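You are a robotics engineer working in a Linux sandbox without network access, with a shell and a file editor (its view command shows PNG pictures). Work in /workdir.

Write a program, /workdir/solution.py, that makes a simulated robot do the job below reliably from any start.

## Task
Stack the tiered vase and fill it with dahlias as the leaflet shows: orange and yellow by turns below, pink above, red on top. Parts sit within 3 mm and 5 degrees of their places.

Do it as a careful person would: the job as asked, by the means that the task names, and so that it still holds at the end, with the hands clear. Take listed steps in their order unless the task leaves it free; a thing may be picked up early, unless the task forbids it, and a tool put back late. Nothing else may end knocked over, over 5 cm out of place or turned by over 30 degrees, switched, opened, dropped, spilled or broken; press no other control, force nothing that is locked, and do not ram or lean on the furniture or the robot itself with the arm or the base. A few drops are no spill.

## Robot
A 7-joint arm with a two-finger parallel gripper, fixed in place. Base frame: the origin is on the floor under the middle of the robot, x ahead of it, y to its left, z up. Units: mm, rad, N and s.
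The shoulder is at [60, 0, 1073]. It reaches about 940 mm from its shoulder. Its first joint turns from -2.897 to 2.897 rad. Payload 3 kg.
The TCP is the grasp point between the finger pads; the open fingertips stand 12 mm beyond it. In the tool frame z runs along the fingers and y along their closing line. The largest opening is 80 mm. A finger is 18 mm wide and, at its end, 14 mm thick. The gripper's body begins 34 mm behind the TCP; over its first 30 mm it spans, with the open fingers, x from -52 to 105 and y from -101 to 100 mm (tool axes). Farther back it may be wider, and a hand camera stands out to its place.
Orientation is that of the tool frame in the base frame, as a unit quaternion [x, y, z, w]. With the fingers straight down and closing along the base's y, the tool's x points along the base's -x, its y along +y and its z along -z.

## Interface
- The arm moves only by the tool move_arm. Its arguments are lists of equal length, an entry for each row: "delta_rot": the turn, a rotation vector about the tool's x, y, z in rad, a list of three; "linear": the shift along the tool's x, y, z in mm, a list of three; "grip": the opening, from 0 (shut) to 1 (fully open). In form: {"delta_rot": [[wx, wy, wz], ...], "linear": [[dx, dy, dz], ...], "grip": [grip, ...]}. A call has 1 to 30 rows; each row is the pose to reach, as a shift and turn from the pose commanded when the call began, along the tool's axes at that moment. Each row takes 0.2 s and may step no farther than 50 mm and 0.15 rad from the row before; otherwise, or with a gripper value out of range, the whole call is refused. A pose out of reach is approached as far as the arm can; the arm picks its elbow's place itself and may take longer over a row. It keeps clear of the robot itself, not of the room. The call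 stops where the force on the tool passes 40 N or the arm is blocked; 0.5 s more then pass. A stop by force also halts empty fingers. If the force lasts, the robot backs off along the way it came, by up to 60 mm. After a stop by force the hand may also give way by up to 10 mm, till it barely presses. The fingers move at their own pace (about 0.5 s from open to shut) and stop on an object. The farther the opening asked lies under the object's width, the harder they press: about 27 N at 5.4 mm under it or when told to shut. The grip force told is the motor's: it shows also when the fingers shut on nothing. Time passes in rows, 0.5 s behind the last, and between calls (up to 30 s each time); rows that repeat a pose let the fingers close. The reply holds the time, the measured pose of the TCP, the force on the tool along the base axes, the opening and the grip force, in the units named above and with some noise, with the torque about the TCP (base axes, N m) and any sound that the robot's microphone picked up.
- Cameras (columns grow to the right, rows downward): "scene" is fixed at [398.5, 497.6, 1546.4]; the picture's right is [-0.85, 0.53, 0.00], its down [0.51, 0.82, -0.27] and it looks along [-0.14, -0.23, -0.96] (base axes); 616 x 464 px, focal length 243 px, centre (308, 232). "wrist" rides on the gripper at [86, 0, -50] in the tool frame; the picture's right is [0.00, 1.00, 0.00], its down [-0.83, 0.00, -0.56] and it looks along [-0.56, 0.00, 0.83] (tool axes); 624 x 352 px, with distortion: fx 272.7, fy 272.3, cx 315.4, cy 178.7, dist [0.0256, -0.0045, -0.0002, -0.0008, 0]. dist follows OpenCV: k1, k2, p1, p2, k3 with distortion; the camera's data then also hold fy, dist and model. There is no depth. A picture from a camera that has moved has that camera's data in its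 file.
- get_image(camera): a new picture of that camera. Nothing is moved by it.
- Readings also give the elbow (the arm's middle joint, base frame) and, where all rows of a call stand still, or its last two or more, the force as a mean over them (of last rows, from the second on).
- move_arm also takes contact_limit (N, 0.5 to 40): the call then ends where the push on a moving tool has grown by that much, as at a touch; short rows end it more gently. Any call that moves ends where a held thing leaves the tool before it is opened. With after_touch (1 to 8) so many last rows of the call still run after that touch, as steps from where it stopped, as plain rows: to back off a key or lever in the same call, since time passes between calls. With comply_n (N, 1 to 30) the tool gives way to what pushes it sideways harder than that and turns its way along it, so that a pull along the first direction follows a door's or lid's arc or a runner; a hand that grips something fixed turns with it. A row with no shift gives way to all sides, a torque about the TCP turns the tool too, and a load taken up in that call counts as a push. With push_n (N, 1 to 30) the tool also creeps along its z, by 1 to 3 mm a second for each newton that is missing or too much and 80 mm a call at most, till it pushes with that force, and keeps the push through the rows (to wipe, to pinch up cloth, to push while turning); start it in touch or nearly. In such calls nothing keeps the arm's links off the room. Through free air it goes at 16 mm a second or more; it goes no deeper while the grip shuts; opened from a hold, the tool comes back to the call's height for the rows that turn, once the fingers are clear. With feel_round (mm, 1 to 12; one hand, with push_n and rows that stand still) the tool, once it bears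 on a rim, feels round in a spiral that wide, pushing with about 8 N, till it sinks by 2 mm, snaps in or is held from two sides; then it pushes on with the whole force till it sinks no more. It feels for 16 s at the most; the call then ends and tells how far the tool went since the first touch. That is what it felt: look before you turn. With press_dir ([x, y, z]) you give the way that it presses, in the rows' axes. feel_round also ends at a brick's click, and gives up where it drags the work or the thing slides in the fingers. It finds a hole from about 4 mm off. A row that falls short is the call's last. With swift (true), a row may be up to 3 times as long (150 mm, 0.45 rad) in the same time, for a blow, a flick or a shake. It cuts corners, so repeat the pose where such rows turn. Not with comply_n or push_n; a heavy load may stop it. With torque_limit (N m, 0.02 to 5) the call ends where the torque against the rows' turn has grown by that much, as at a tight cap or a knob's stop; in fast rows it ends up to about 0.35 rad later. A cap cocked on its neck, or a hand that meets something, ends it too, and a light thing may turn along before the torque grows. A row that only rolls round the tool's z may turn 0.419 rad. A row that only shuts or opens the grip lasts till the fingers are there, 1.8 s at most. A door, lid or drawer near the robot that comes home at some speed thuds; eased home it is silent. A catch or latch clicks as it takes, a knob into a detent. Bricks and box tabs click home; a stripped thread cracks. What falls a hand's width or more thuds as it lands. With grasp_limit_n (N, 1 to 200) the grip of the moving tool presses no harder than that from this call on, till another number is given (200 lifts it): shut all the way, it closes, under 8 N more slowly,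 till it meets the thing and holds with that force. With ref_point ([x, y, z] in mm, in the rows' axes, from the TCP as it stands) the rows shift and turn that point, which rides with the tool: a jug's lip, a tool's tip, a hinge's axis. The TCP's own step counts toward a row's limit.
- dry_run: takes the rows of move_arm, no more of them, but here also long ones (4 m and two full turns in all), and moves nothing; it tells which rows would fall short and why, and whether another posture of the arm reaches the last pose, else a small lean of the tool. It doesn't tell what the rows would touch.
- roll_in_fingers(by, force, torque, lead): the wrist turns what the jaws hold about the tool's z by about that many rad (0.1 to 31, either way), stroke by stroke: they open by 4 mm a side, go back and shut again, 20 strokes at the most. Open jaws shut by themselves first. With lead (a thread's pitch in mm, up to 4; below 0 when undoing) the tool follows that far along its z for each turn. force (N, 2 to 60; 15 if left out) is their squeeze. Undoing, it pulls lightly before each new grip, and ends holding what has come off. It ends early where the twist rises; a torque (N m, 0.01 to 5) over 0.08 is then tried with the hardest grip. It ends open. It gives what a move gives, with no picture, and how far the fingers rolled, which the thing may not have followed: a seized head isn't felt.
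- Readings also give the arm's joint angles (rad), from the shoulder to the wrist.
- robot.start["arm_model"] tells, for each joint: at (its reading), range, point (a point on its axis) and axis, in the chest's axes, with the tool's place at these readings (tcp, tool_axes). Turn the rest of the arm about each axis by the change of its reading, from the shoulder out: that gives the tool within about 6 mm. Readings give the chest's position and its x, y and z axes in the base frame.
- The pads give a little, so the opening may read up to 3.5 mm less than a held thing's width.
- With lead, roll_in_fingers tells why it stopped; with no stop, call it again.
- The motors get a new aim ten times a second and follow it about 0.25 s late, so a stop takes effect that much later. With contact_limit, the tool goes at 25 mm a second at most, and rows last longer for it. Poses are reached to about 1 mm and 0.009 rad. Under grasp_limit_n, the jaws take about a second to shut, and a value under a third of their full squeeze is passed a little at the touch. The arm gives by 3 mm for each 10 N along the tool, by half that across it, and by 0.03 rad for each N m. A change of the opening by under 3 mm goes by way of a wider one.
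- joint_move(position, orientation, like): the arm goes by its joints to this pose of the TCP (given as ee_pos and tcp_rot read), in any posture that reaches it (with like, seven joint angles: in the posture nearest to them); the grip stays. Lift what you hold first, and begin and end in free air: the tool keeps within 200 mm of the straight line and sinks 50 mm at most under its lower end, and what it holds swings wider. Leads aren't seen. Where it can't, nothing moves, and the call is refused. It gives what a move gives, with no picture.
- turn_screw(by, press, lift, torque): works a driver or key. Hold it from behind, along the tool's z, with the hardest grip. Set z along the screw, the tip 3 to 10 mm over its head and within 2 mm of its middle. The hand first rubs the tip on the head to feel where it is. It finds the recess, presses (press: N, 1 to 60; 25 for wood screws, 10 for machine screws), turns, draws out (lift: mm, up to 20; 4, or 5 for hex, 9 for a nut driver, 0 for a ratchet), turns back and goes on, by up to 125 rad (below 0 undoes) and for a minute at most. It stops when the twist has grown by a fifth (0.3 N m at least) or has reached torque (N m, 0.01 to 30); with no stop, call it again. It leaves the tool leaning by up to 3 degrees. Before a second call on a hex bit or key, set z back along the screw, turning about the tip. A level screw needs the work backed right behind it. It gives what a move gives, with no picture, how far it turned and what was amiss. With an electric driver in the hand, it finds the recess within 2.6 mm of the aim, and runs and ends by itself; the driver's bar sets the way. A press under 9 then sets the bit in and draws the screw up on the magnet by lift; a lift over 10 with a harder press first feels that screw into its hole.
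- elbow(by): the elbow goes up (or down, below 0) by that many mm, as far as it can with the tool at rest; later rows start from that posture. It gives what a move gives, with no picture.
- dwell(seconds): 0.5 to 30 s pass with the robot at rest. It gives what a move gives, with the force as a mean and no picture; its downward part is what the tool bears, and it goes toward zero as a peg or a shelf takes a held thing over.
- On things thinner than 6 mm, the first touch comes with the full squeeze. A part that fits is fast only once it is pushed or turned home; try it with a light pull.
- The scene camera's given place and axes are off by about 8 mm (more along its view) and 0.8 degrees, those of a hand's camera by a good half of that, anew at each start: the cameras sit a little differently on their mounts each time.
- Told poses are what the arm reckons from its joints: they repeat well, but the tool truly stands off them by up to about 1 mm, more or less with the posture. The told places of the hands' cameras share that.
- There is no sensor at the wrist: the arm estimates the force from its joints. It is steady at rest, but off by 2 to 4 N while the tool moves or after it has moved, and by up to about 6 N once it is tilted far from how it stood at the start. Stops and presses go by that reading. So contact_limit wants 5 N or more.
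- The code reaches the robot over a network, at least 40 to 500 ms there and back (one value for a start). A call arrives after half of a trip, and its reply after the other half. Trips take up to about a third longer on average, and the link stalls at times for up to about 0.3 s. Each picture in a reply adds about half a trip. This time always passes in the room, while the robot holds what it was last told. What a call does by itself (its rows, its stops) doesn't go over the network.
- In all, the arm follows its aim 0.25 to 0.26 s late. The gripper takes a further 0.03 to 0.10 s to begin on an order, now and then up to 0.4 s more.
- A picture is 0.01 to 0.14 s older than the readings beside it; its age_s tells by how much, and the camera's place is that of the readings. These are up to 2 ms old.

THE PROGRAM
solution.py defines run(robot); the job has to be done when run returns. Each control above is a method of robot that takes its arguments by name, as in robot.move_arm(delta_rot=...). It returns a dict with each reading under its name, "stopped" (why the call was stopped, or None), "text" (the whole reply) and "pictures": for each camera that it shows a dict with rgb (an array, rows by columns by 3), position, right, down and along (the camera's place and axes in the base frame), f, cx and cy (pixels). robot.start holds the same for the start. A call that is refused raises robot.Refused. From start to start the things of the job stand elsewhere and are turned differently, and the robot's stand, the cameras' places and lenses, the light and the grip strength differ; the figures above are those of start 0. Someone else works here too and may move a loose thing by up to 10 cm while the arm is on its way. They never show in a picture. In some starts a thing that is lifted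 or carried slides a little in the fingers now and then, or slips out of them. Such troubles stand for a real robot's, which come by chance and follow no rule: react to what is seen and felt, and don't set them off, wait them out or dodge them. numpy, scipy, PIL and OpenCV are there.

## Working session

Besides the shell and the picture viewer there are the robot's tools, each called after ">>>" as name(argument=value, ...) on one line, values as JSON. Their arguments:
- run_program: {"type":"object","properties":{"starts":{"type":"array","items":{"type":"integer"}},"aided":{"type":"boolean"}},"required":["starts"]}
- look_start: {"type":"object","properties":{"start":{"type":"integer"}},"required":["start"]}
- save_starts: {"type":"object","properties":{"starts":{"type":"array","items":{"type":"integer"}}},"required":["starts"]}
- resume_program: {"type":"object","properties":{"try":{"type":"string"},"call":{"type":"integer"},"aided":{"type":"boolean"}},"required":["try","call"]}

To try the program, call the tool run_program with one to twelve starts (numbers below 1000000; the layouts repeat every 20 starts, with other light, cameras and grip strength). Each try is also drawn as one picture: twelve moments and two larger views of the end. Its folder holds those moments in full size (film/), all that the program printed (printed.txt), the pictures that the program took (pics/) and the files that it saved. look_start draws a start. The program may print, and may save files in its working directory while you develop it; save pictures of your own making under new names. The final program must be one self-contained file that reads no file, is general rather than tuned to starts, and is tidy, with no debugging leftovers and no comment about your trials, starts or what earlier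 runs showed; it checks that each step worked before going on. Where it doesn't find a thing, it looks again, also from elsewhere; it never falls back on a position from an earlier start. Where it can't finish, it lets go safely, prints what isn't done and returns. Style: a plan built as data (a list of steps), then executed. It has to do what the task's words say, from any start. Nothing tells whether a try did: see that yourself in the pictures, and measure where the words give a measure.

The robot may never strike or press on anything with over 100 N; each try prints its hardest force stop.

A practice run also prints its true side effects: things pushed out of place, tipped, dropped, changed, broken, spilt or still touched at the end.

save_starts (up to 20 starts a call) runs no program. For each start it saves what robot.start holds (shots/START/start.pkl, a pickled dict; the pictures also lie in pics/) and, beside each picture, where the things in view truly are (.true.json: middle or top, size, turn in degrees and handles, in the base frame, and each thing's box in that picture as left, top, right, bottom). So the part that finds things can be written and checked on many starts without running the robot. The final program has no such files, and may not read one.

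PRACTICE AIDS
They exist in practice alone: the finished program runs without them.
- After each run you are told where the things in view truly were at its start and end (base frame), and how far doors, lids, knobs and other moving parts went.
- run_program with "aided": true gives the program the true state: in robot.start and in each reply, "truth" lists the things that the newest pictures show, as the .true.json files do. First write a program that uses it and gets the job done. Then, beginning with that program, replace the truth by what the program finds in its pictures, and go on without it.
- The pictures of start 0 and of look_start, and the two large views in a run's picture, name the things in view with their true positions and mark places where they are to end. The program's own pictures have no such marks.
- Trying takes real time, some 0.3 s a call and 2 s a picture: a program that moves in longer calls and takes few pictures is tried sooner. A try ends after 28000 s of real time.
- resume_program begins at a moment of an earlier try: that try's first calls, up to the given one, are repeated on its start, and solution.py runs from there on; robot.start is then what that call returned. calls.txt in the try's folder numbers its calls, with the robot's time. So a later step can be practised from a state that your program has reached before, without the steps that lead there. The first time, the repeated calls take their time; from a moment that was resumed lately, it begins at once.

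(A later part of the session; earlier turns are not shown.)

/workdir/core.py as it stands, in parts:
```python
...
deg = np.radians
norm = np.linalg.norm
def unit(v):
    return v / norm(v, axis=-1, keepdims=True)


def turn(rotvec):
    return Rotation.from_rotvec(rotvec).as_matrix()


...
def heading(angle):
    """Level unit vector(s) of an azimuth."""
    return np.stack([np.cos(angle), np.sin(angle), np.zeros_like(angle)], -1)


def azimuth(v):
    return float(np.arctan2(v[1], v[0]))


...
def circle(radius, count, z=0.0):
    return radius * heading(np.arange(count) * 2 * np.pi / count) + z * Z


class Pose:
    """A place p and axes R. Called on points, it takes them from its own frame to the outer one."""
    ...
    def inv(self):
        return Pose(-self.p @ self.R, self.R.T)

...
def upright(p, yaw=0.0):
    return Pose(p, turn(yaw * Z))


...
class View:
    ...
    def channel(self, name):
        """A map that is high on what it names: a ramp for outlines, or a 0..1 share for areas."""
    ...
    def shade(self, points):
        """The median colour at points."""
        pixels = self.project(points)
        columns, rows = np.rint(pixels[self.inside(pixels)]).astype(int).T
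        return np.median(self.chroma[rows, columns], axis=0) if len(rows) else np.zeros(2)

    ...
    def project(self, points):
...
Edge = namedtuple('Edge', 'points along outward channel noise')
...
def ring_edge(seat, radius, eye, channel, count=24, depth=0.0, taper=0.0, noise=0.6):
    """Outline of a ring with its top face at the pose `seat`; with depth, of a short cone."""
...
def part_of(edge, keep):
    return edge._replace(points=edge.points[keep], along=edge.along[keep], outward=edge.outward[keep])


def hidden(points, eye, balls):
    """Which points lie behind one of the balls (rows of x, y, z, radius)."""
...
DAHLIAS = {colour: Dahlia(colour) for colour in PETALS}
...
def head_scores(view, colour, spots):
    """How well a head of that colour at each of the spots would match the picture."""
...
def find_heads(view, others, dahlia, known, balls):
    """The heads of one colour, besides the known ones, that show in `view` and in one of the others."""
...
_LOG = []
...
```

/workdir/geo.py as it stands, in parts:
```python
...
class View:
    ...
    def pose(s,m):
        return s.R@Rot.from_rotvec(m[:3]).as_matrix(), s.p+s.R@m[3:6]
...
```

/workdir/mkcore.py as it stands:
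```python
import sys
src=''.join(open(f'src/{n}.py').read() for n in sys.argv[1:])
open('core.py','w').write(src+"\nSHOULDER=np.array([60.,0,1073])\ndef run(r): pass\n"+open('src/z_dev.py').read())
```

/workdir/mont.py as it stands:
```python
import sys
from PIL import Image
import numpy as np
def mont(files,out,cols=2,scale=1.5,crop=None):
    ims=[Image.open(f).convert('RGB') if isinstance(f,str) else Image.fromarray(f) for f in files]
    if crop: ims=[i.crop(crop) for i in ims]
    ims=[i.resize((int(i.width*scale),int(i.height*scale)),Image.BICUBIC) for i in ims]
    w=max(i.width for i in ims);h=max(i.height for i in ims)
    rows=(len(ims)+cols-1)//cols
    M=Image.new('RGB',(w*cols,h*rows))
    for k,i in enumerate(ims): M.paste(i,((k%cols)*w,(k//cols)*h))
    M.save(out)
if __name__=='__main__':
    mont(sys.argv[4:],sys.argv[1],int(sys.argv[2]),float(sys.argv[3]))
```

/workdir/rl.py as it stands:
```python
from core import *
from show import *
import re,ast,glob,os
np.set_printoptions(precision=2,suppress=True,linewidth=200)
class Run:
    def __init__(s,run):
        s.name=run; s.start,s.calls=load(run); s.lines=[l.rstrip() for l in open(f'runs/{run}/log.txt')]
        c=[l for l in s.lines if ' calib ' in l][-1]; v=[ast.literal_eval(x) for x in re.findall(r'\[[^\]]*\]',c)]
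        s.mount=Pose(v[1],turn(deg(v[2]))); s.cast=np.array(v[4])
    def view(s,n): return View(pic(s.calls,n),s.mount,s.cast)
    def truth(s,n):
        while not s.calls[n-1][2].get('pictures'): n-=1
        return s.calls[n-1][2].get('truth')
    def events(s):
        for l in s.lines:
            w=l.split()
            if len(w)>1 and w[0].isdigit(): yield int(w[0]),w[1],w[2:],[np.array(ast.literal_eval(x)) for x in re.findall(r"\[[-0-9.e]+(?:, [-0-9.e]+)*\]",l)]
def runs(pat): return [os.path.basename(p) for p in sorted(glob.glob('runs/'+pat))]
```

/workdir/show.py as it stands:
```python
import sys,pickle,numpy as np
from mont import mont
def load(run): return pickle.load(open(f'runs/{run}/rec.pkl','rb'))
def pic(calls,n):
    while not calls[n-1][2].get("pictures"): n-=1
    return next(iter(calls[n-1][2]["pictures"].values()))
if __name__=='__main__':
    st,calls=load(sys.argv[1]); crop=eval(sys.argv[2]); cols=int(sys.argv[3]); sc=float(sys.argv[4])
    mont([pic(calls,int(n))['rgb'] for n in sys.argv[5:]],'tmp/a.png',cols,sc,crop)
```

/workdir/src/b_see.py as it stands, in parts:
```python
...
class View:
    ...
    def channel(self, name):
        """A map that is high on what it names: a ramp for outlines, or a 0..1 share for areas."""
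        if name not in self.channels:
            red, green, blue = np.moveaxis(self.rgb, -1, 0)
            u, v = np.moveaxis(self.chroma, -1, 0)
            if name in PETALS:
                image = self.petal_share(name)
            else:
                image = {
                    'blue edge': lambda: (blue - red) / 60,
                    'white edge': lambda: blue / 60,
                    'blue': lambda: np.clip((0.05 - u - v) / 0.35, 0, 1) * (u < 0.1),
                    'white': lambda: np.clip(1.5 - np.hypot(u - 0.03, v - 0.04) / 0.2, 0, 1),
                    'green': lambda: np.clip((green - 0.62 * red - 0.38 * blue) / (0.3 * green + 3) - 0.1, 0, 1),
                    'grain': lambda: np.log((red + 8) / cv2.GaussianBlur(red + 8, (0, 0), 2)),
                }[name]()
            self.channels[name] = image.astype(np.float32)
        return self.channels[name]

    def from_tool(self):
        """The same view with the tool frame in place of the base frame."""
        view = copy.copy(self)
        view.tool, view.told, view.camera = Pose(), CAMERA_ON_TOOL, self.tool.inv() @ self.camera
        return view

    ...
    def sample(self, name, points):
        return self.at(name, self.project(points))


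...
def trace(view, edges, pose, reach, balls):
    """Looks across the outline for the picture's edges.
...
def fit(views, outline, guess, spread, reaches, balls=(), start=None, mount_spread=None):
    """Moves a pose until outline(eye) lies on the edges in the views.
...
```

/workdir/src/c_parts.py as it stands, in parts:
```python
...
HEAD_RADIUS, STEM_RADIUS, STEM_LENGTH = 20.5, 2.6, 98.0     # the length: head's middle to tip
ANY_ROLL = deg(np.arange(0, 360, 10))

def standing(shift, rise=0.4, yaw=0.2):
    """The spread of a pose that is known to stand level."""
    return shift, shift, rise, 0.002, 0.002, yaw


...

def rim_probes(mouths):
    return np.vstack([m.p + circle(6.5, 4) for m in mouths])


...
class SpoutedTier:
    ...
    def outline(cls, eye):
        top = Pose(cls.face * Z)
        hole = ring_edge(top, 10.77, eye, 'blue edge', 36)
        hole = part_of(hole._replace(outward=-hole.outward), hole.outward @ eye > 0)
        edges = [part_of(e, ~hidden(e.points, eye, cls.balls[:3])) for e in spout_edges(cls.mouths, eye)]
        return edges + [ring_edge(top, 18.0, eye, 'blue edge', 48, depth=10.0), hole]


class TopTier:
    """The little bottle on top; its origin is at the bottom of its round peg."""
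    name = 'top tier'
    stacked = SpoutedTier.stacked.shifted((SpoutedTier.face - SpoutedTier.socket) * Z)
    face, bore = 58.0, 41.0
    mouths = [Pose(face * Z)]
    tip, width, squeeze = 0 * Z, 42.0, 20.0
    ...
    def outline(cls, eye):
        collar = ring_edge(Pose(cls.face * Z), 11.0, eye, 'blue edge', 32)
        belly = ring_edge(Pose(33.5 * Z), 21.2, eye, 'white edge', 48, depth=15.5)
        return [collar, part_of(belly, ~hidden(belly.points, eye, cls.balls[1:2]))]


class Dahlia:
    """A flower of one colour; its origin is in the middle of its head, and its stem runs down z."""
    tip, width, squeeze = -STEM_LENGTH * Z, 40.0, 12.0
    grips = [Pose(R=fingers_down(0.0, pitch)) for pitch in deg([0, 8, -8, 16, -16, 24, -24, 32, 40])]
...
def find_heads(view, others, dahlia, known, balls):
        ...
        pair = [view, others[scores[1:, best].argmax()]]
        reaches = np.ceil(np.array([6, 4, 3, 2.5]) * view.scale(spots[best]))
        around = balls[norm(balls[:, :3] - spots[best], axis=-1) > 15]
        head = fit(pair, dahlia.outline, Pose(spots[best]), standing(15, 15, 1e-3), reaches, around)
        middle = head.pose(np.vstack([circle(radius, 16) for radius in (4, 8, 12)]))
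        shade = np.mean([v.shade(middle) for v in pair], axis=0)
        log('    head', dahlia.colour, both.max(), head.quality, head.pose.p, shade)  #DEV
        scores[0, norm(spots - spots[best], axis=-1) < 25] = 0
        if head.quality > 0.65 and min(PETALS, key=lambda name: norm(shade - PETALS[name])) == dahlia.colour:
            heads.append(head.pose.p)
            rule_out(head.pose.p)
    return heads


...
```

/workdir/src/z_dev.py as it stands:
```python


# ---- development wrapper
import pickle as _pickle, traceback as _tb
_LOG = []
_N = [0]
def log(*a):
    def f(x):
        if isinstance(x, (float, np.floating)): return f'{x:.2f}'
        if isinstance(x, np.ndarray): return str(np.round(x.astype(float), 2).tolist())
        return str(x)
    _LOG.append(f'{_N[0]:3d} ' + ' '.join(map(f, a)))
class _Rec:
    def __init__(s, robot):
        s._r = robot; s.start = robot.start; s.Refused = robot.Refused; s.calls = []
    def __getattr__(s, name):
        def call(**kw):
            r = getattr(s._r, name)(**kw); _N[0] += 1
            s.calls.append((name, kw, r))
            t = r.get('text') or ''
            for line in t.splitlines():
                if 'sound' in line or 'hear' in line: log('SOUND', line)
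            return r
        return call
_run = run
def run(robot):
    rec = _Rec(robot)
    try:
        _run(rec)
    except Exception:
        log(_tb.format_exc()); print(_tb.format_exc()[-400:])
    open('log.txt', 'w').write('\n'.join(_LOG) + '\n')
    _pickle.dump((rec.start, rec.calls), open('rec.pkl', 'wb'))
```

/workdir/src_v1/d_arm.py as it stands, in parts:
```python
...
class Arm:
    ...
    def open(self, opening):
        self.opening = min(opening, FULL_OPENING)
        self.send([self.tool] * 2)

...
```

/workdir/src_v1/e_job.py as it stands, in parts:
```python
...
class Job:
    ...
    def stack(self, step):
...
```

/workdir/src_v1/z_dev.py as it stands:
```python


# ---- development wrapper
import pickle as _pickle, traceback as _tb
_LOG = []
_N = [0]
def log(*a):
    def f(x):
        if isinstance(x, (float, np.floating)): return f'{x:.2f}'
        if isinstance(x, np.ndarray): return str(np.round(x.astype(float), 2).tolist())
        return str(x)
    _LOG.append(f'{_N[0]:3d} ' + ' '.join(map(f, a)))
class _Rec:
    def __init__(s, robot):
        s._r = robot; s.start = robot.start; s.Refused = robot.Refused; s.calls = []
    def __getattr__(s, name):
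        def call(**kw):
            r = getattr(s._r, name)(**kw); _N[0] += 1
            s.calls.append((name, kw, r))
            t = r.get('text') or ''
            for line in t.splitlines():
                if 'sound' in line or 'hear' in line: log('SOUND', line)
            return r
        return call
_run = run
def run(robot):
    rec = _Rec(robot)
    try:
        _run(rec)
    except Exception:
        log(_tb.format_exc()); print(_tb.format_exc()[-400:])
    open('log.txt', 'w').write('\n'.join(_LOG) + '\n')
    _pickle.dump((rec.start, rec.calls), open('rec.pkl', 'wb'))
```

View /workdir/tmp/a.png

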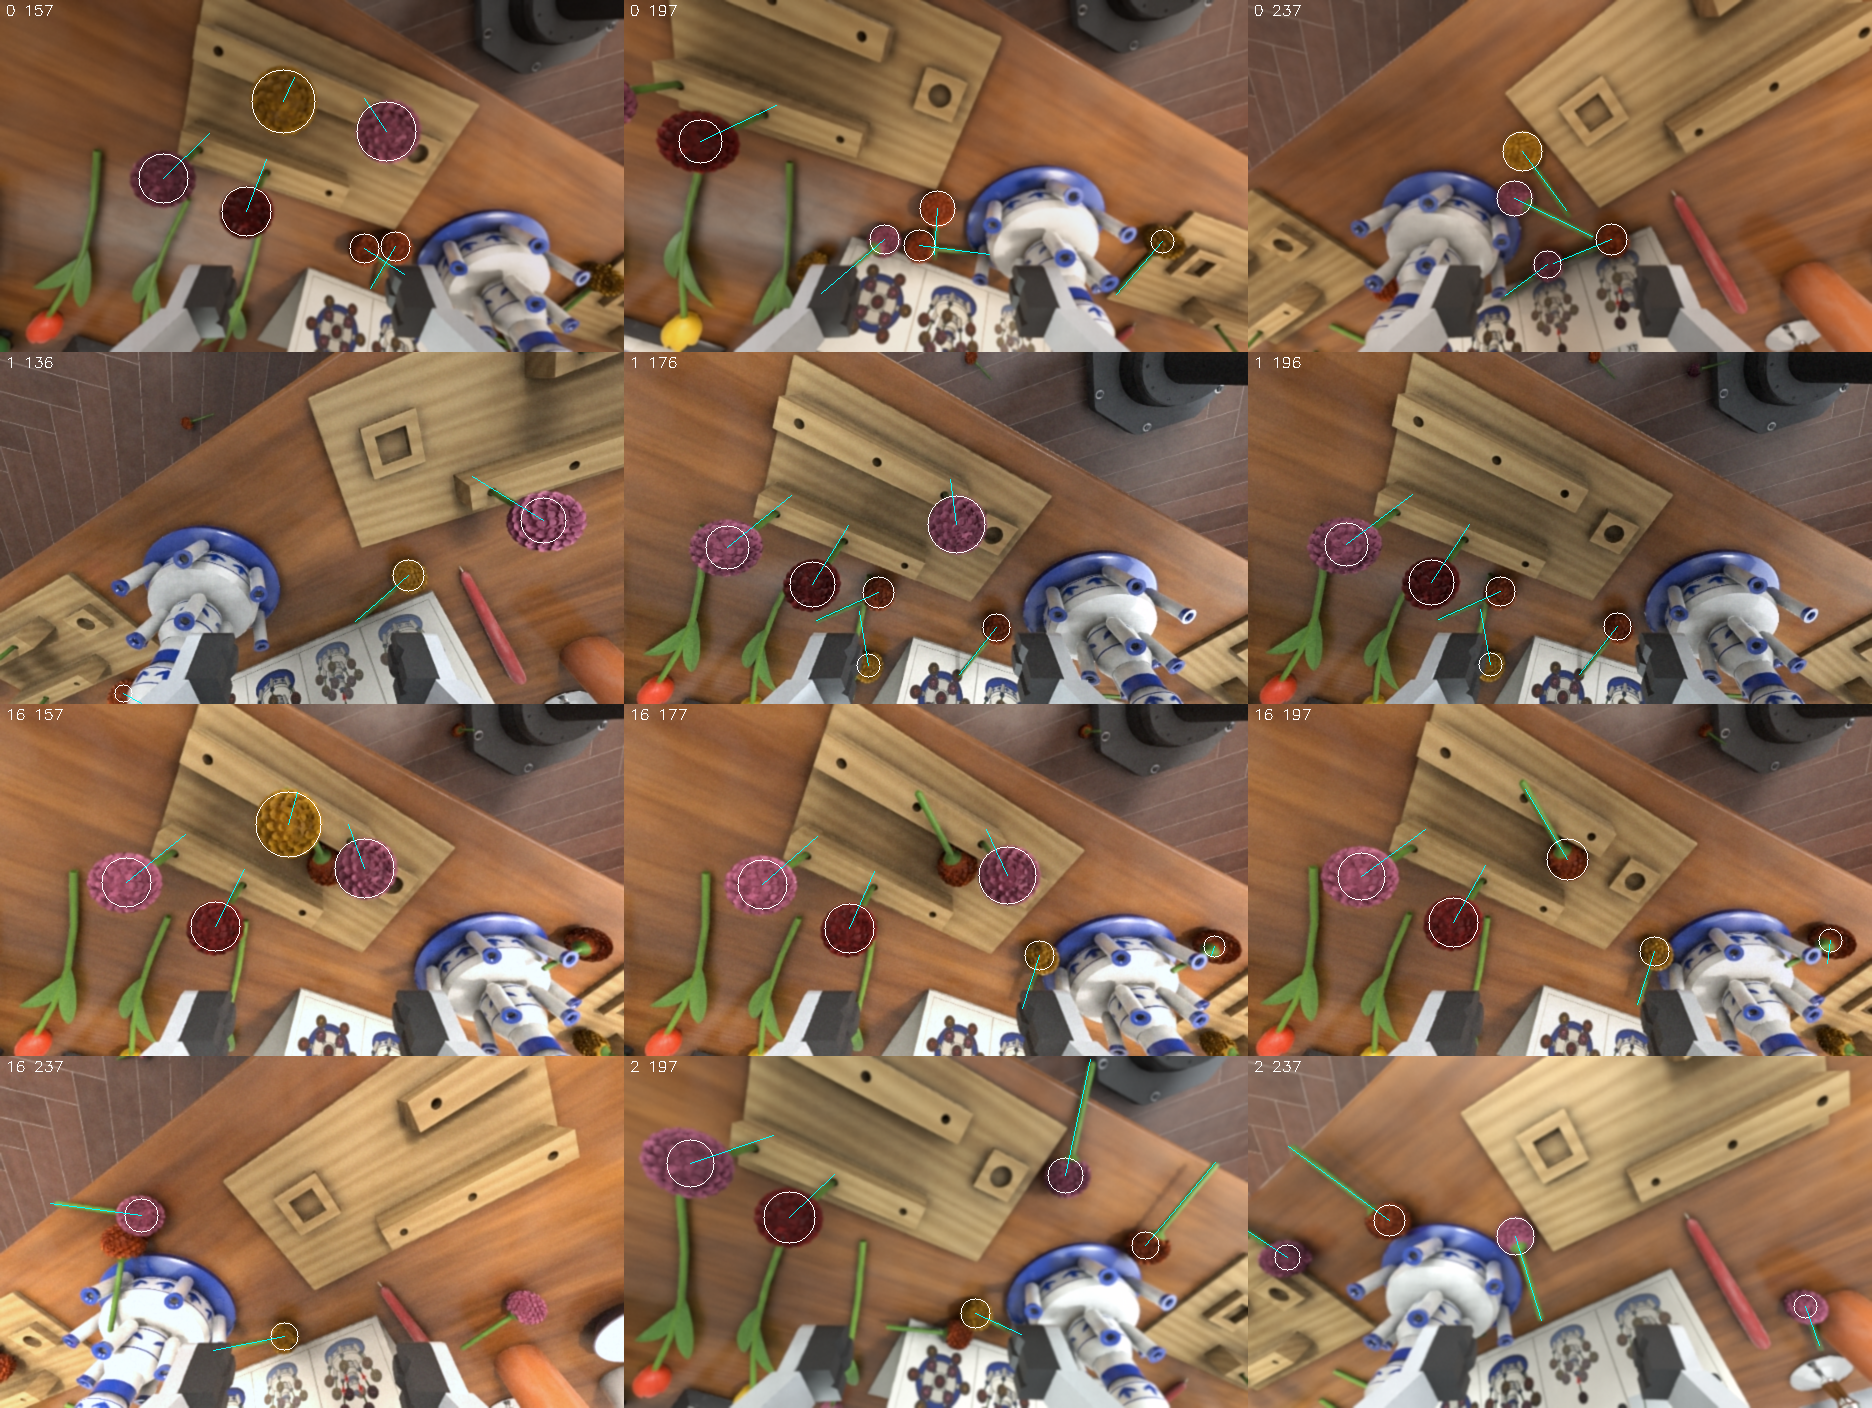

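```bash
cd /workdir && cat > t20.py <<'EOF'
from rl import *
import core
from mont import mont
def balls_of(things):
    rows=[np.c_[p(k.balls[:,:3]),k.balls[:,3]] for k,p in things]
    return np.vstack(rows)
ims=[]
for name,n2,col,px in (('013_start16',177,'orange',(333,165)),('013_start2',197,'orange',(335,275)),('013_start16',237,'orange',(123,187)),('013_start16',237,'pink',(525,250)),('013_start2',177,'orange',(335,275))):
    r=Run(name); c=[(a,w) for n,k,w,a in r.events() if k=='calib'][0]
    vase=upright(c[0][0],deg(float(c[1][4])))
    B=balls_of([(k,vase@k.stacked) for k in (Vase,SpoutedTier,TopTier)])
    v1,v2=r.view(n2-2),r.view(n2)
    core._LOG.clear(); find_heads(v2,[v1],DAHLIAS[col],[],B); print(name,n2,col); print('\n'.join(core._LOG))
    ray=v2.camera.R@np.r_[(np.array(px)-v2.centre)/v2.focal,1]; h=v2.camera.p+ray*(783-v2.camera.p[2])/ray[2]
    for v in (v1,v2):
        x,y=v.project(h).astype(int); print('   shade',v.shade(h+np.vstack([circle(r_,16) for r_ in (4,8,12)])),head_scores(v,col,h[None]))
        pad=lambda a:np.pad(a,((60,60),(60,60),(0,0)))[y:y+120,x:x+120]
        ims.append(pad(v.rgb.clip(0,255).astype(np.uint8))); ims.append(pad(np.repeat((v.channel(col)*255).astype(np.uint8)[...,None],3,2)))
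mont([i for i in ims if i.size],'tmp/a.png',4,2.5,None)
EOF
python t20.py
```

```text
013_start16 177 orange
  0     head orange 0.59 0.65 [487.06, -529.88, 785.51] [0.71, 0.49]
  0     head orange 0.50 0.82 [451.9, -196.36, 779.21] [0.43, 0.65]
   shade [0.76 0.5 ] [0.42]
   shade [0.76 0.58] [0.71]
013_start2 197 orange
  0     head orange 0.78 0.66 [286.43, 479.18, 778.79] [0.75, 0.47]
  0     head orange 0.70 0.65 [419.86, 691.25, 774.71] [0.76, 0.56]
  0     head orange 0.53 0.59 [420.75, 689.31, 776.76] [0.76, 0.56]
   shade [0.76 0.57] [0.71]
   shade [0.75 0.56] [0.63]
013_start16 237 orange
  0     head orange 0.67 0.60 [443.78, -225.67, 779.91] [0.83, 0.61]
  0     head orange 0.59 0.53 [443.33, -220.09, 784.93] [0.82, 0.61]
   shade [0.81 0.59] [0.74]
   shade [0.83 0.63] [0.62]
013_start16 237 pink
  0     head pink 1.00 1.00 [432.3, -185.49, 780.74] [0.65, -0.19]
   shade [ 0.02 -0.04] [0.28]
   shade [ 0.63 -0.18] [0.92]
013_start2 177 orange
  0     head orange 0.78 0.68 [286.55, 478.64, 779.16] [0.74, 0.45]
  0     head orange 0.69 0.60 [420.18, 690.69, 775.52] [0.75, 0.53]
  0     head orange 0.51 0.59 [420.9, 688.36, 777.9] [0.75, 0.53]
   shade [0.74 0.53] [0.62]
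   shade [0.75 0.53] [0.53]
```

View /workdir/tmp/a.png

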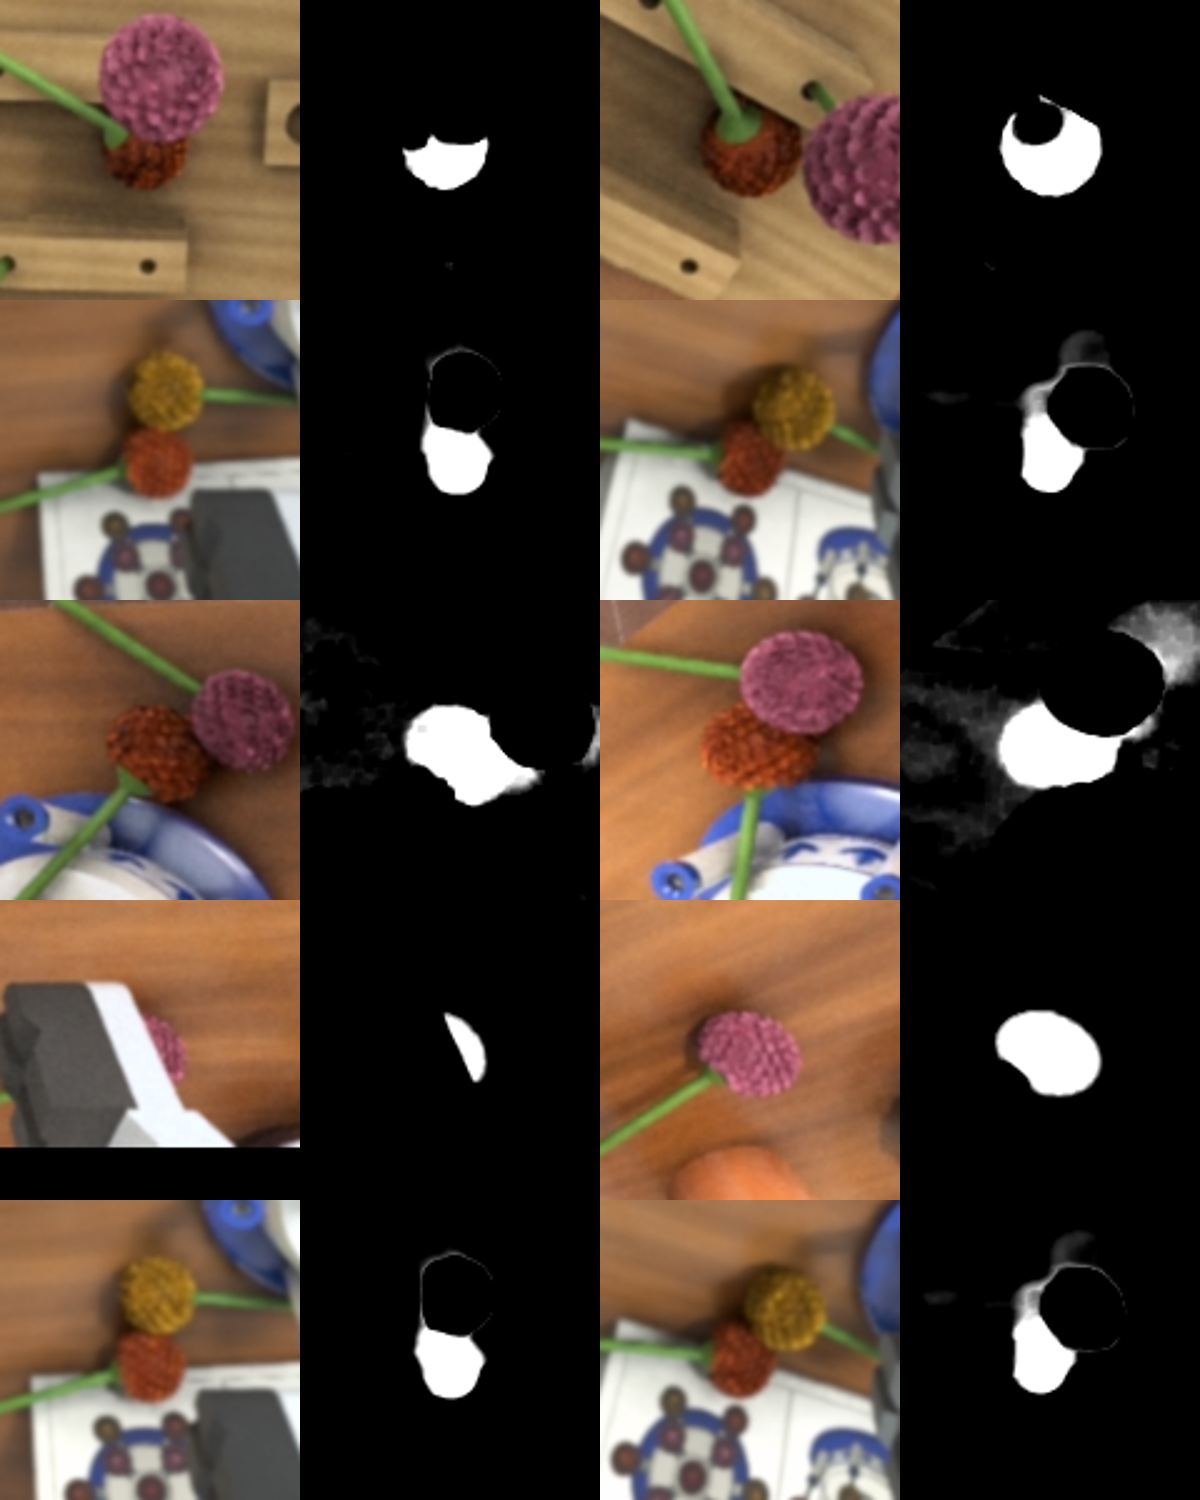

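```bash
cd /workdir && sed -i 's/if head.quality > 0.65 and min/if head.quality > 0.55 and min/' src/c_parts.py && python mkcore.py a_geo b_see c_parts && cat > t21.py <<'EOF'
# hover refit by direct fit, after-release presence, tier in-hand with slides
from rl import *
rng=np.random.default_rng(0)
KIND={'spouted':SpoutedTier,'top':TopTier,**DAHLIAS}
def fingers(tool,gap):
    return np.array([[*tool((0,s*(gap/2+y),z)),r] for s in (-1,1) for y,z,r in ((7,3,14),(14,-14,17),(28,-30,20))])
from collections import defaultdict
R=defaultdict(list)
for name in runs('011*')+runs('012*'):
    if '1310' in name: continue
    r=Run(name); first=False
    for n,what,w,arr in r.events():
        if what=='pick': kind=KIND[w[0]]; first=True; nh=0
        if what=='seen' and first:
            first=False; v=r.view(n); p=arr[0]; B=fingers(v.tool,kind.width+16); key='dahlia' if isinstance(kind,Dahlia) else kind.name
            yaw=0
            if kind is SpoutedTier:
                yaw=max(((fit([v],kind.outline,upright(p,y),standing(1),(4,3,2),B).quality,y) for y in deg(np.arange(0,90,5))))[1]
            for off in (3,6,15,25):
                d=off*heading(rng.uniform(0,7)); dz=0 if key=='dahlia' else rng.uniform(-5,5)
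                f=fit([v],kind.outline,upright(p+d+dz*Z,yaw+rng.normal()*.03),standing(6,0.5 if key=='dahlia' else 5),(16,10,6,4,3,2) if key!='dahlia' else (16,12,8,6,5),B)
                R[key,off].append((f.quality,norm((f.pose.p-p)[:2]),f.pose.p[2]-(p[2] if key=='dahlia' else 769)))
        if what=='held' and not isinstance(kind,Dahlia):
            v=r.view(n).from_tool(); turn_=arr[2]; 
            base=Pose(arr[0],turn(deg(turn_))@kind.grips[0].inv().R)
            for sl in (0,1):
                G=Pose(rng.uniform(-1,1,3)*(2,0,5)*sl,turn(deg(rng.uniform(-1,1,3)*(1,4,1)*sl)))@base
                for tag,sp in (('tight',(0.7,0.3,0.7,0.004,0.01,0.02)),('wide',(2,0.3,4,0.01,0.05,0.03))):
                    f=fit([v],kind.outline,G,sp,(16,12,8,5,3,2,2))
                    R['held '+kind.name+' '+tag,sl].append((f.quality,norm((f.pose.p-base.p)[:2]),f.pose.p[2]-base.p[2]))
for k,v in sorted(R.items()):
    v=np.array(v); print(k,len(v),'q',np.percentile(v[:,0],[0,10,50,90,100]),'xy',np.percentile(v[:,1],[50,90,100]),'z',np.percentile(v[:,2],[0,50,100]),'bad-accept',((v[:,0]>0.6)&(v[:,1]>2)).sum())
EOF
python t21.py
```

```text
('dahlia', 3) 204 q [0.97 1.   1.   1.   1.  ] xy [0.06 0.11 0.18] z [-0.16 -0.06  0.14] bad-accept 0
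('dahlia', 6) 204 q [0.95 1.   1.   1.   1.  ] xy [0.08 0.16 0.27] z [-0.15 -0.06  0.15] bad-accept 0
('dahlia', 15) 204 q [0.03 0.12 1.   1.   1.  ] xy [ 0.22 13.1  18.34] z [-0.21 -0.02  0.19] bad-accept 0
('dahlia', 25) 204 q [0.   0.03 0.05 0.1  0.23] xy [24.39 27.7  33.3 ] z [-0.04  0.    0.04] bad-accept 0
('held spouted tier tight', 0) 57 q [0.44 0.5  0.56 0.59 0.63] xy [0.36 0.55 0.66] z [-0.31 -0.1   0.15] bad-accept 0
('held spouted tier tight', 1) 57 q [0.34 0.41 0.49 0.56 0.59] xy [2.25 4.07 4.99] z [-1.8  -0.    2.15] bad-accept 0
('held spouted tier wide', 0) 57 q [0.42 0.49 0.55 0.59 0.62] xy [0.89 3.14 5.04] z [-2.48 -0.32  0.17] bad-accept 0
('held spouted tier wide', 1) 57 q [0.4  0.46 0.54 0.59 0.62] xy [1.02 3.54 5.46] z [-2.87 -0.27  0.7 ] bad-accept 0
('held top tier tight', 0) 57 q [0.45 0.6  0.72 0.9  0.96] xy [0.21 0.84 1.55] z [-1.28  0.11  0.77] bad-accept 0
('held top tier tight', 1) 57 q [0.41 0.51 0.65 0.83 0.95] xy [0.95 2.21 4.5 ] z [-3.1   0.07  3.64] bad-accept 5
('held top tier wide', 0) 57 q [0.4  0.58 0.69 0.83 1.  ] xy [0.52 1.65 7.58] z [-2.9   0.44  3.03] bad-accept 0
('held top tier wide', 1) 57 q [0.46 0.53 0.69 0.87 0.93] xy [0.62 1.58 6.24] z [-3.37  0.46  3.26] bad-accept 0
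('spouted tier', 3) 19 q [0.79 0.81 0.85 0.89 0.9 ] xy [0.04 0.11 0.17] z [-0.95 -0.1   0.3 ] bad-accept 0
('spouted tier', 6) 19 q [0.79 0.81 0.85 0.89 0.9 ] xy [0.04 0.12 0.16] z [-0.93 -0.09  0.31] bad-accept 0
('spouted tier', 15) 19 q [0.07 0.09 0.13 0.46 0.87] xy [11.09 18.87 19.84] z [-21.77  -3.21  14.6 ] bad-accept 0
('spouted tier', 25) 19 q [0.07 0.08 0.09 0.11 0.14] xy [30.04 34.21 37.92] z [-9.87  6.07 25.73] bad-accept 0
('top tier', 3) 19 q [0.96 0.97 0.99 1.   1.  ] xy [0.12 0.19 0.25] z [-0.53 -0.1   0.66] bad-accept 0
('top tier', 6) 19 q [0.96 0.97 0.99 1.   1.  ] xy [0.11 0.22 0.22] z [-0.65 -0.1   0.68] bad-accept 0
('top tier', 15) 19 q [0.13 0.17 0.96 0.99 1.  ] xy [ 0.28 22.17 26.76] z [-21.59   0.04  18.75] bad-accept 0
('top tier', 25) 19 q [0.04 0.06 0.11 0.15 0.17] xy [22.05 31.24 37.9 ] z [-3.35  3.01 29.69] bad-accept 0
```

```bash
cd /workdir && cat > t22.py <<'EOF'
from rl import *
from mont import mont
KIND={'spouted':SpoutedTier,'top':TopTier,**DAHLIAS}
def fingers(tool,gap):
    return np.array([[*tool((0,s*(gap/2+y),z)),r] for s in (-1,1) for y,z,r in ((7,3,14),(14,-14,17),(28,-30,20))])
ims=[]
def draw(v,kind,pose,B=(),S=3,outline=None):
    im=cv2.resize(v.rgb.clip(0,255).astype(np.uint8),None,fx=S,fy=S,interpolation=cv2.INTER_CUBIC)
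    pts,nrm,off,found,noise=trace(v,(outline or kind.outline)(pose.inv()(v.camera.p)),pose,3,B)
    for p,n,o,f,s in zip(v.project(pts),nrm,off,found,noise):
        c=(0,255,0) if f and abs(o)<0.7+0.5*s else (255,0,0)
        cv2.circle(im,tuple(((p+.5)*S).astype(int).tolist()),2,c,-1)
    return im
if __name__=='__main__':
  for name in ['012_start100','012_start584']:
    r=Run(name)
    for n,what,w,arr in r.events():
        if what=='pick': kind=KIND[w[0]]
        if what=='held' and not isinstance(kind,Dahlia):
            v=r.view(n).from_tool()
            base=Pose(arr[0],turn(deg(arr[2]))@kind.grips[0].inv().R)
            ims.append(draw(v,kind,base)[3*130:,3*200:3*430])
  mont(ims[:9],'tmp/a.png',3,0.9,None)
EOF
python t22.py
```

```text
(no output)
```

View /workdir/tmp/a.png

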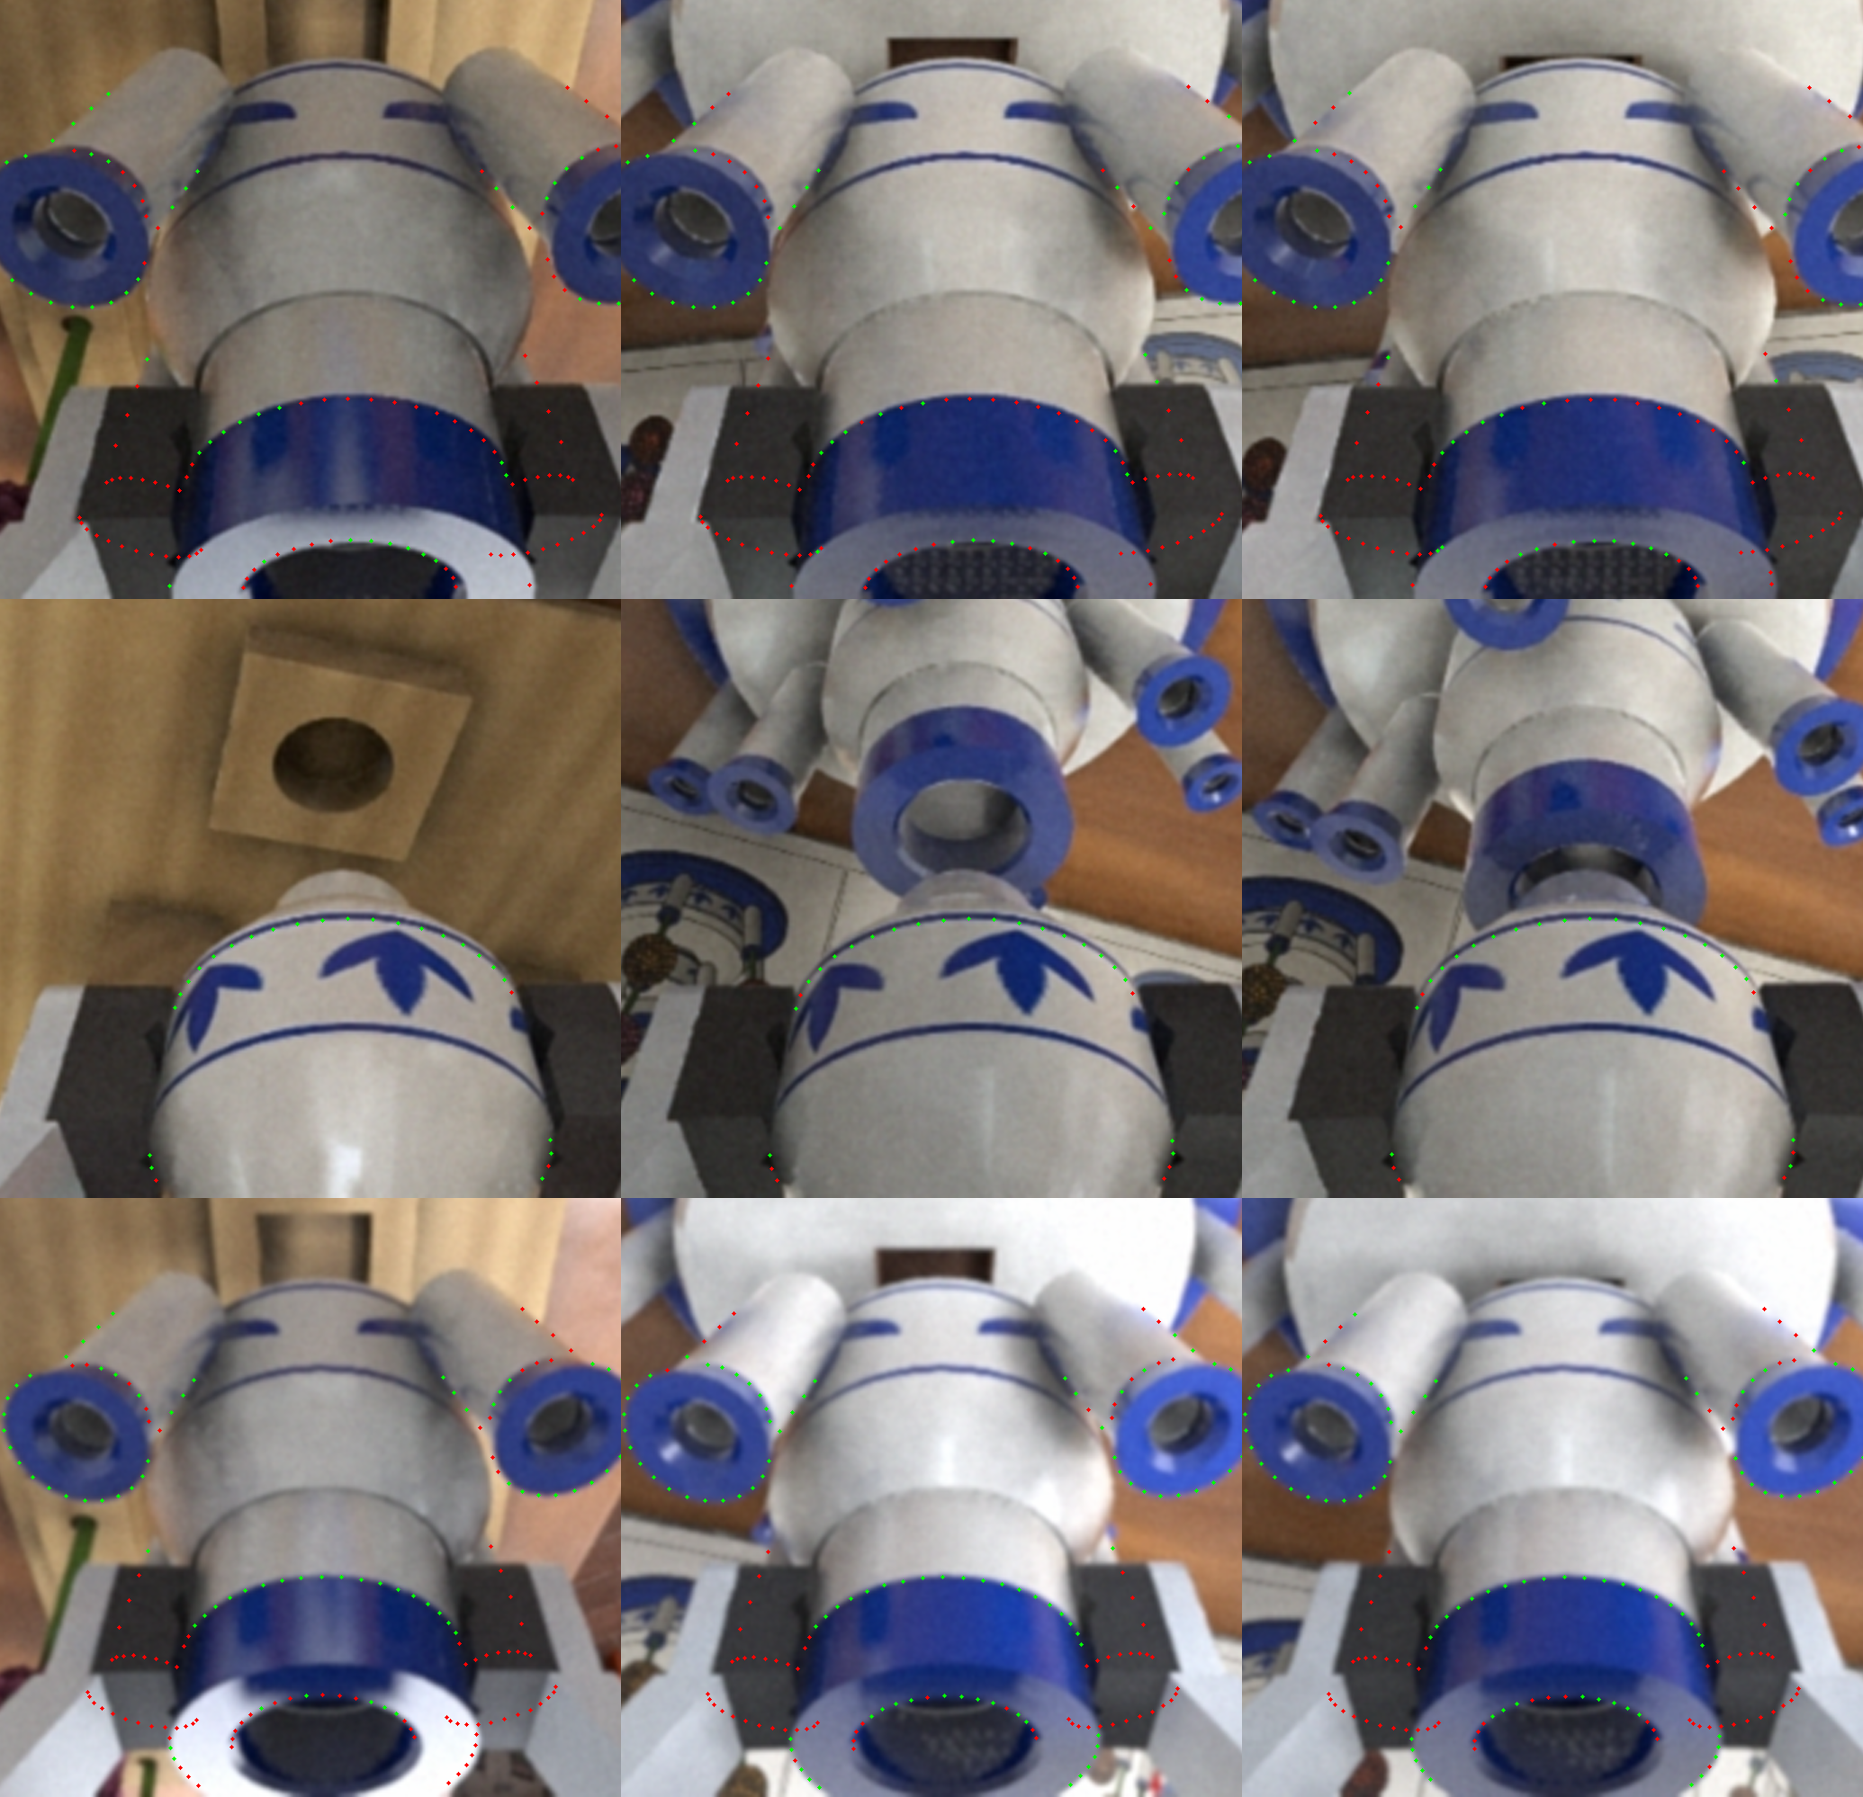

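```bash
cd /workdir && cat > t23.py <<'EOF'
from rl import *
from mont import mont
KIND={'spouted':SpoutedTier,'top':TopTier,**DAHLIAS}
rs=np.arange(15,30,.1); zs=np.arange(8,80,.1)
acc={}
for name in runs('011*')+runs('012*'):
    if '1310' in name: continue
    r=Run(name)
    for n,what,w,arr in r.events():
        if what=='pick': kind=KIND[w[0]]; k=0
        if isinstance(kind if 'kind' in dir() else None,Dahlia) or what not in('held','seen'): continue
        v=r.view(n)
        if what=='held': v=v.from_tool(); P=kind.grips[0].inv(); tag='held'
        else:
            P=Pose(np.r_[arr[0][:2],769]); tag='seen%d'%k; k+=1
        eye=P.inv()(v.camera.p); a=azimuth(eye)+deg(np.linspace(-30,30,13))
        pts=rs[:,None,None,None]*heading(a)+zs[None,:,None,None]*Z
        val=v.sample('blue edge',P(pts)); acc.setdefault((kind.name,tag),[]).append(np.median(val,-1))
ims=[]
for key in sorted(acc):
    m=np.mean(acc[key],0); ims.append(m)
out=[]
for i in (0,3):
    im=np.stack([np.clip((m+0.3)*200,0,255) for m in ims[i:i+3]],-1).astype(np.uint8).transpose(1,0,2)[::-1]
    im=cv2.resize(im,None,fx=2,fy=2)
    for z in range(10,80,5): cv2.putText(im,str(z),(0,int((zs[-1]-z)*20)+4),0,.4,(255,255,0)); 
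    for r_ in range(16,30,2): cv2.putText(im,str(r_),(int((r_-15)*20)-8,12),0,.4,(255,255,0))
    out.append(im)
mont(out,'tmp/a.png',2,1,None); pickle.dump((rs,zs,ims),open('tmp/rings.pkl','wb'))
EOF
python t23.py
```

```text
(no output)
```

View /workdir/tmp/a.png

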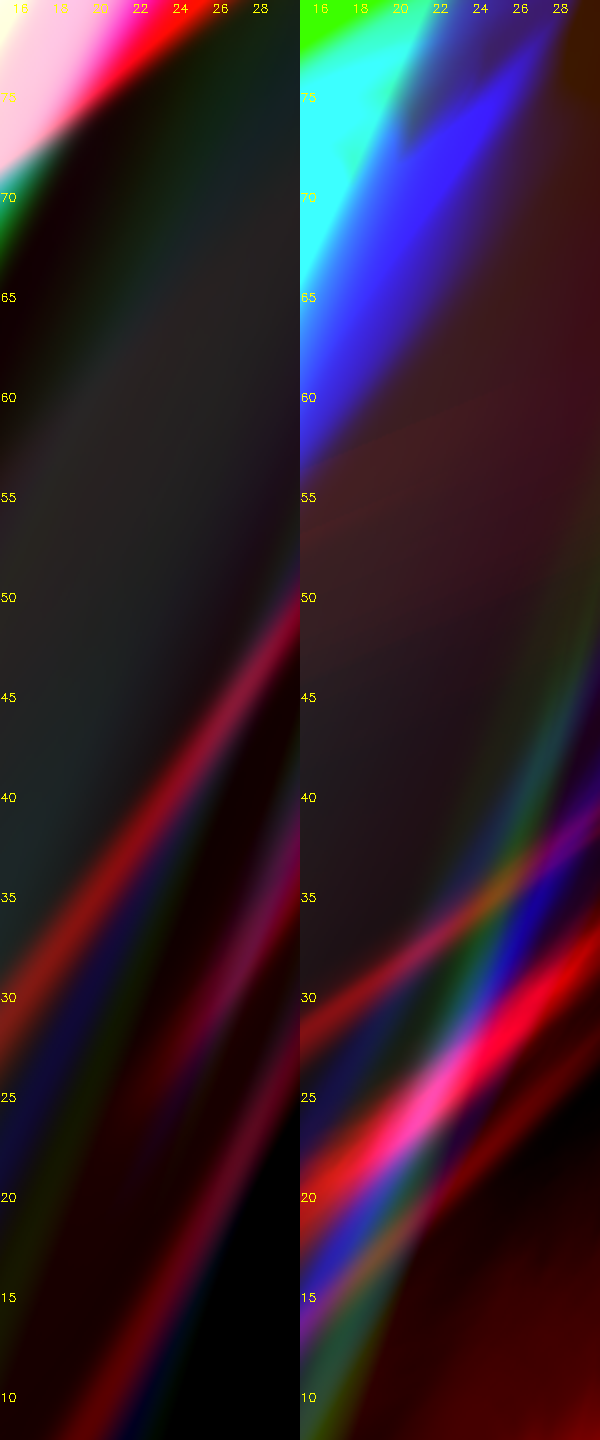

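```bash
cd /workdir && python - <<'EOF'
s=open('src/c_parts.py').read()
s=s.replace('''def rim_probes(mouths):''','''def painted_rings(radius, heights, arc, eye):
    """Both sides of the thin blue lines round a tier, over the arc that faces the eye."""
    outward = heading(azimuth(eye) + np.linspace(-arc / 2, arc / 2, 10))
    return [Edge(radius * outward + (height + 0.5 * side) * Z, np.cross(Z, outward), np.tile(side * Z, (10, 1)),
                 'blue edge', 0.8) for height in heights for side in (-1, 1)]


def rim_probes(mouths):''')
s=s.replace('''        return edges + [ring_edge(top, 18.0, eye, 'blue edge', 48, depth=10.0), hole]
''','''        return edges + [ring_edge(top, 18.0, eye, 'blue edge', 48, depth=10.0), hole]

    @classmethod
    def held_outline(cls, eye):
        collar = ring_edge(Pose(cls.face * Z), 18.0, eye, 'blue edge', 72, depth=10.0)
        rims = [ring_edge(m, 9.25, eye, 'blue edge') for m in cls.mouths if m.p @ (eye * (1, 1, 0)) > 0]
        return ([part_of(rim, rim.outward @ eye < 15) for rim in rims] + painted_rings(27.0, RINGS[0], 0.8, eye)
                + [part_of(collar, collar.outward @ unit(eye * (1, 1, 0)) > 0.7)])
''')
s=s.replace('''        return [collar, part_of(belly, ~hidden(belly.points, eye, cls.balls[1:2]))]
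''','''        return [collar, part_of(belly, ~hidden(belly.points, eye, cls.balls[1:2]))]

    @classmethod
    def held_outline(cls, eye):
        return painted_rings(21.2, RINGS[1], 1.7, eye)
''')
s=s.replace("ANY_ROLL = deg","RINGS = [[21.5, 44.5], [19.0, 32.7]]\nANY_ROLL = deg")
open('src/c_parts.py','w').write(s)
EOF
python mkcore.py a_geo b_see c_parts && cat > t24.py <<'EOF'
from rl import *
from t22 import draw
from mont import mont
import core
from collections import defaultdict
KIND={'spouted':SpoutedTier,'top':TopTier,**DAHLIAS}
D=[];ims=[]
for name in runs('011*')+runs('012*'):
    if '1310' in name: continue
    r=Run(name)
    for n,what,w,arr in r.events():
        if what=='pick': kind=KIND[w[0]]
        if what=='grip' and not isinstance(kind,Dahlia): g=arr[0]
        if what=='held' and not isinstance(kind,Dahlia):
            v=r.view(n).from_tool(); v.channel('blue edge')
            D.append((kind.name,name,v,Pose(g*(1,0,1),kind.grips[0].inv().R)))
pickle.dump(D,open('tmp/held.pkl','wb'))
for kind in (SpoutedTier,TopTier):
    res=defaultdict(list)
    for k,name,v,P in D:
        if k!=kind.name: continue
        for i,e in enumerate(kind.held_outline(P.inv()(v.camera.p))):
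            pts,nrm,off,found,noise=trace(v,[e],P,3,())
            if found.any(): res[i].append((np.median(off[found]),found.mean()))
        if len(ims)%4<3 and name[-3:] in('100','584','826') and np.random.rand()<.5: ims.append(draw(v,kind,P,outline=kind.held_outline)[3*130:,3*190:3*440])
    for i,x in res.items(): x=np.array(x); print(kind.name,i,x.mean(0),x.std(0))
mont(ims,'tmp/a.png',3,0.8,None)
EOF
python t24.py
```

```text
spouted tier 0 [0.05 0.99] [0.85 0.03]
spouted tier 1 [-0.17  0.97] [0.77 0.05]
spouted tier 2 [0.23 0.99] [0.66 0.03]
spouted tier 3 [2.21 0.93] [0.65 0.14]
spouted tier 4 [-0.64  0.99] [0.83 0.03]
spouted tier 5 [2.33 0.91] [0.71 0.2 ]
spouted tier 6 [0.77 0.94] [1.1  0.13]
top tier 0 [-0.26  0.92] [1.18 0.11]
top tier 1 [1.37 0.85] [1.04 0.12]
top tier 2 [0.43 0.98] [1.37 0.04]
top tier 3 [-0.02  0.98] [1.25 0.04]
```

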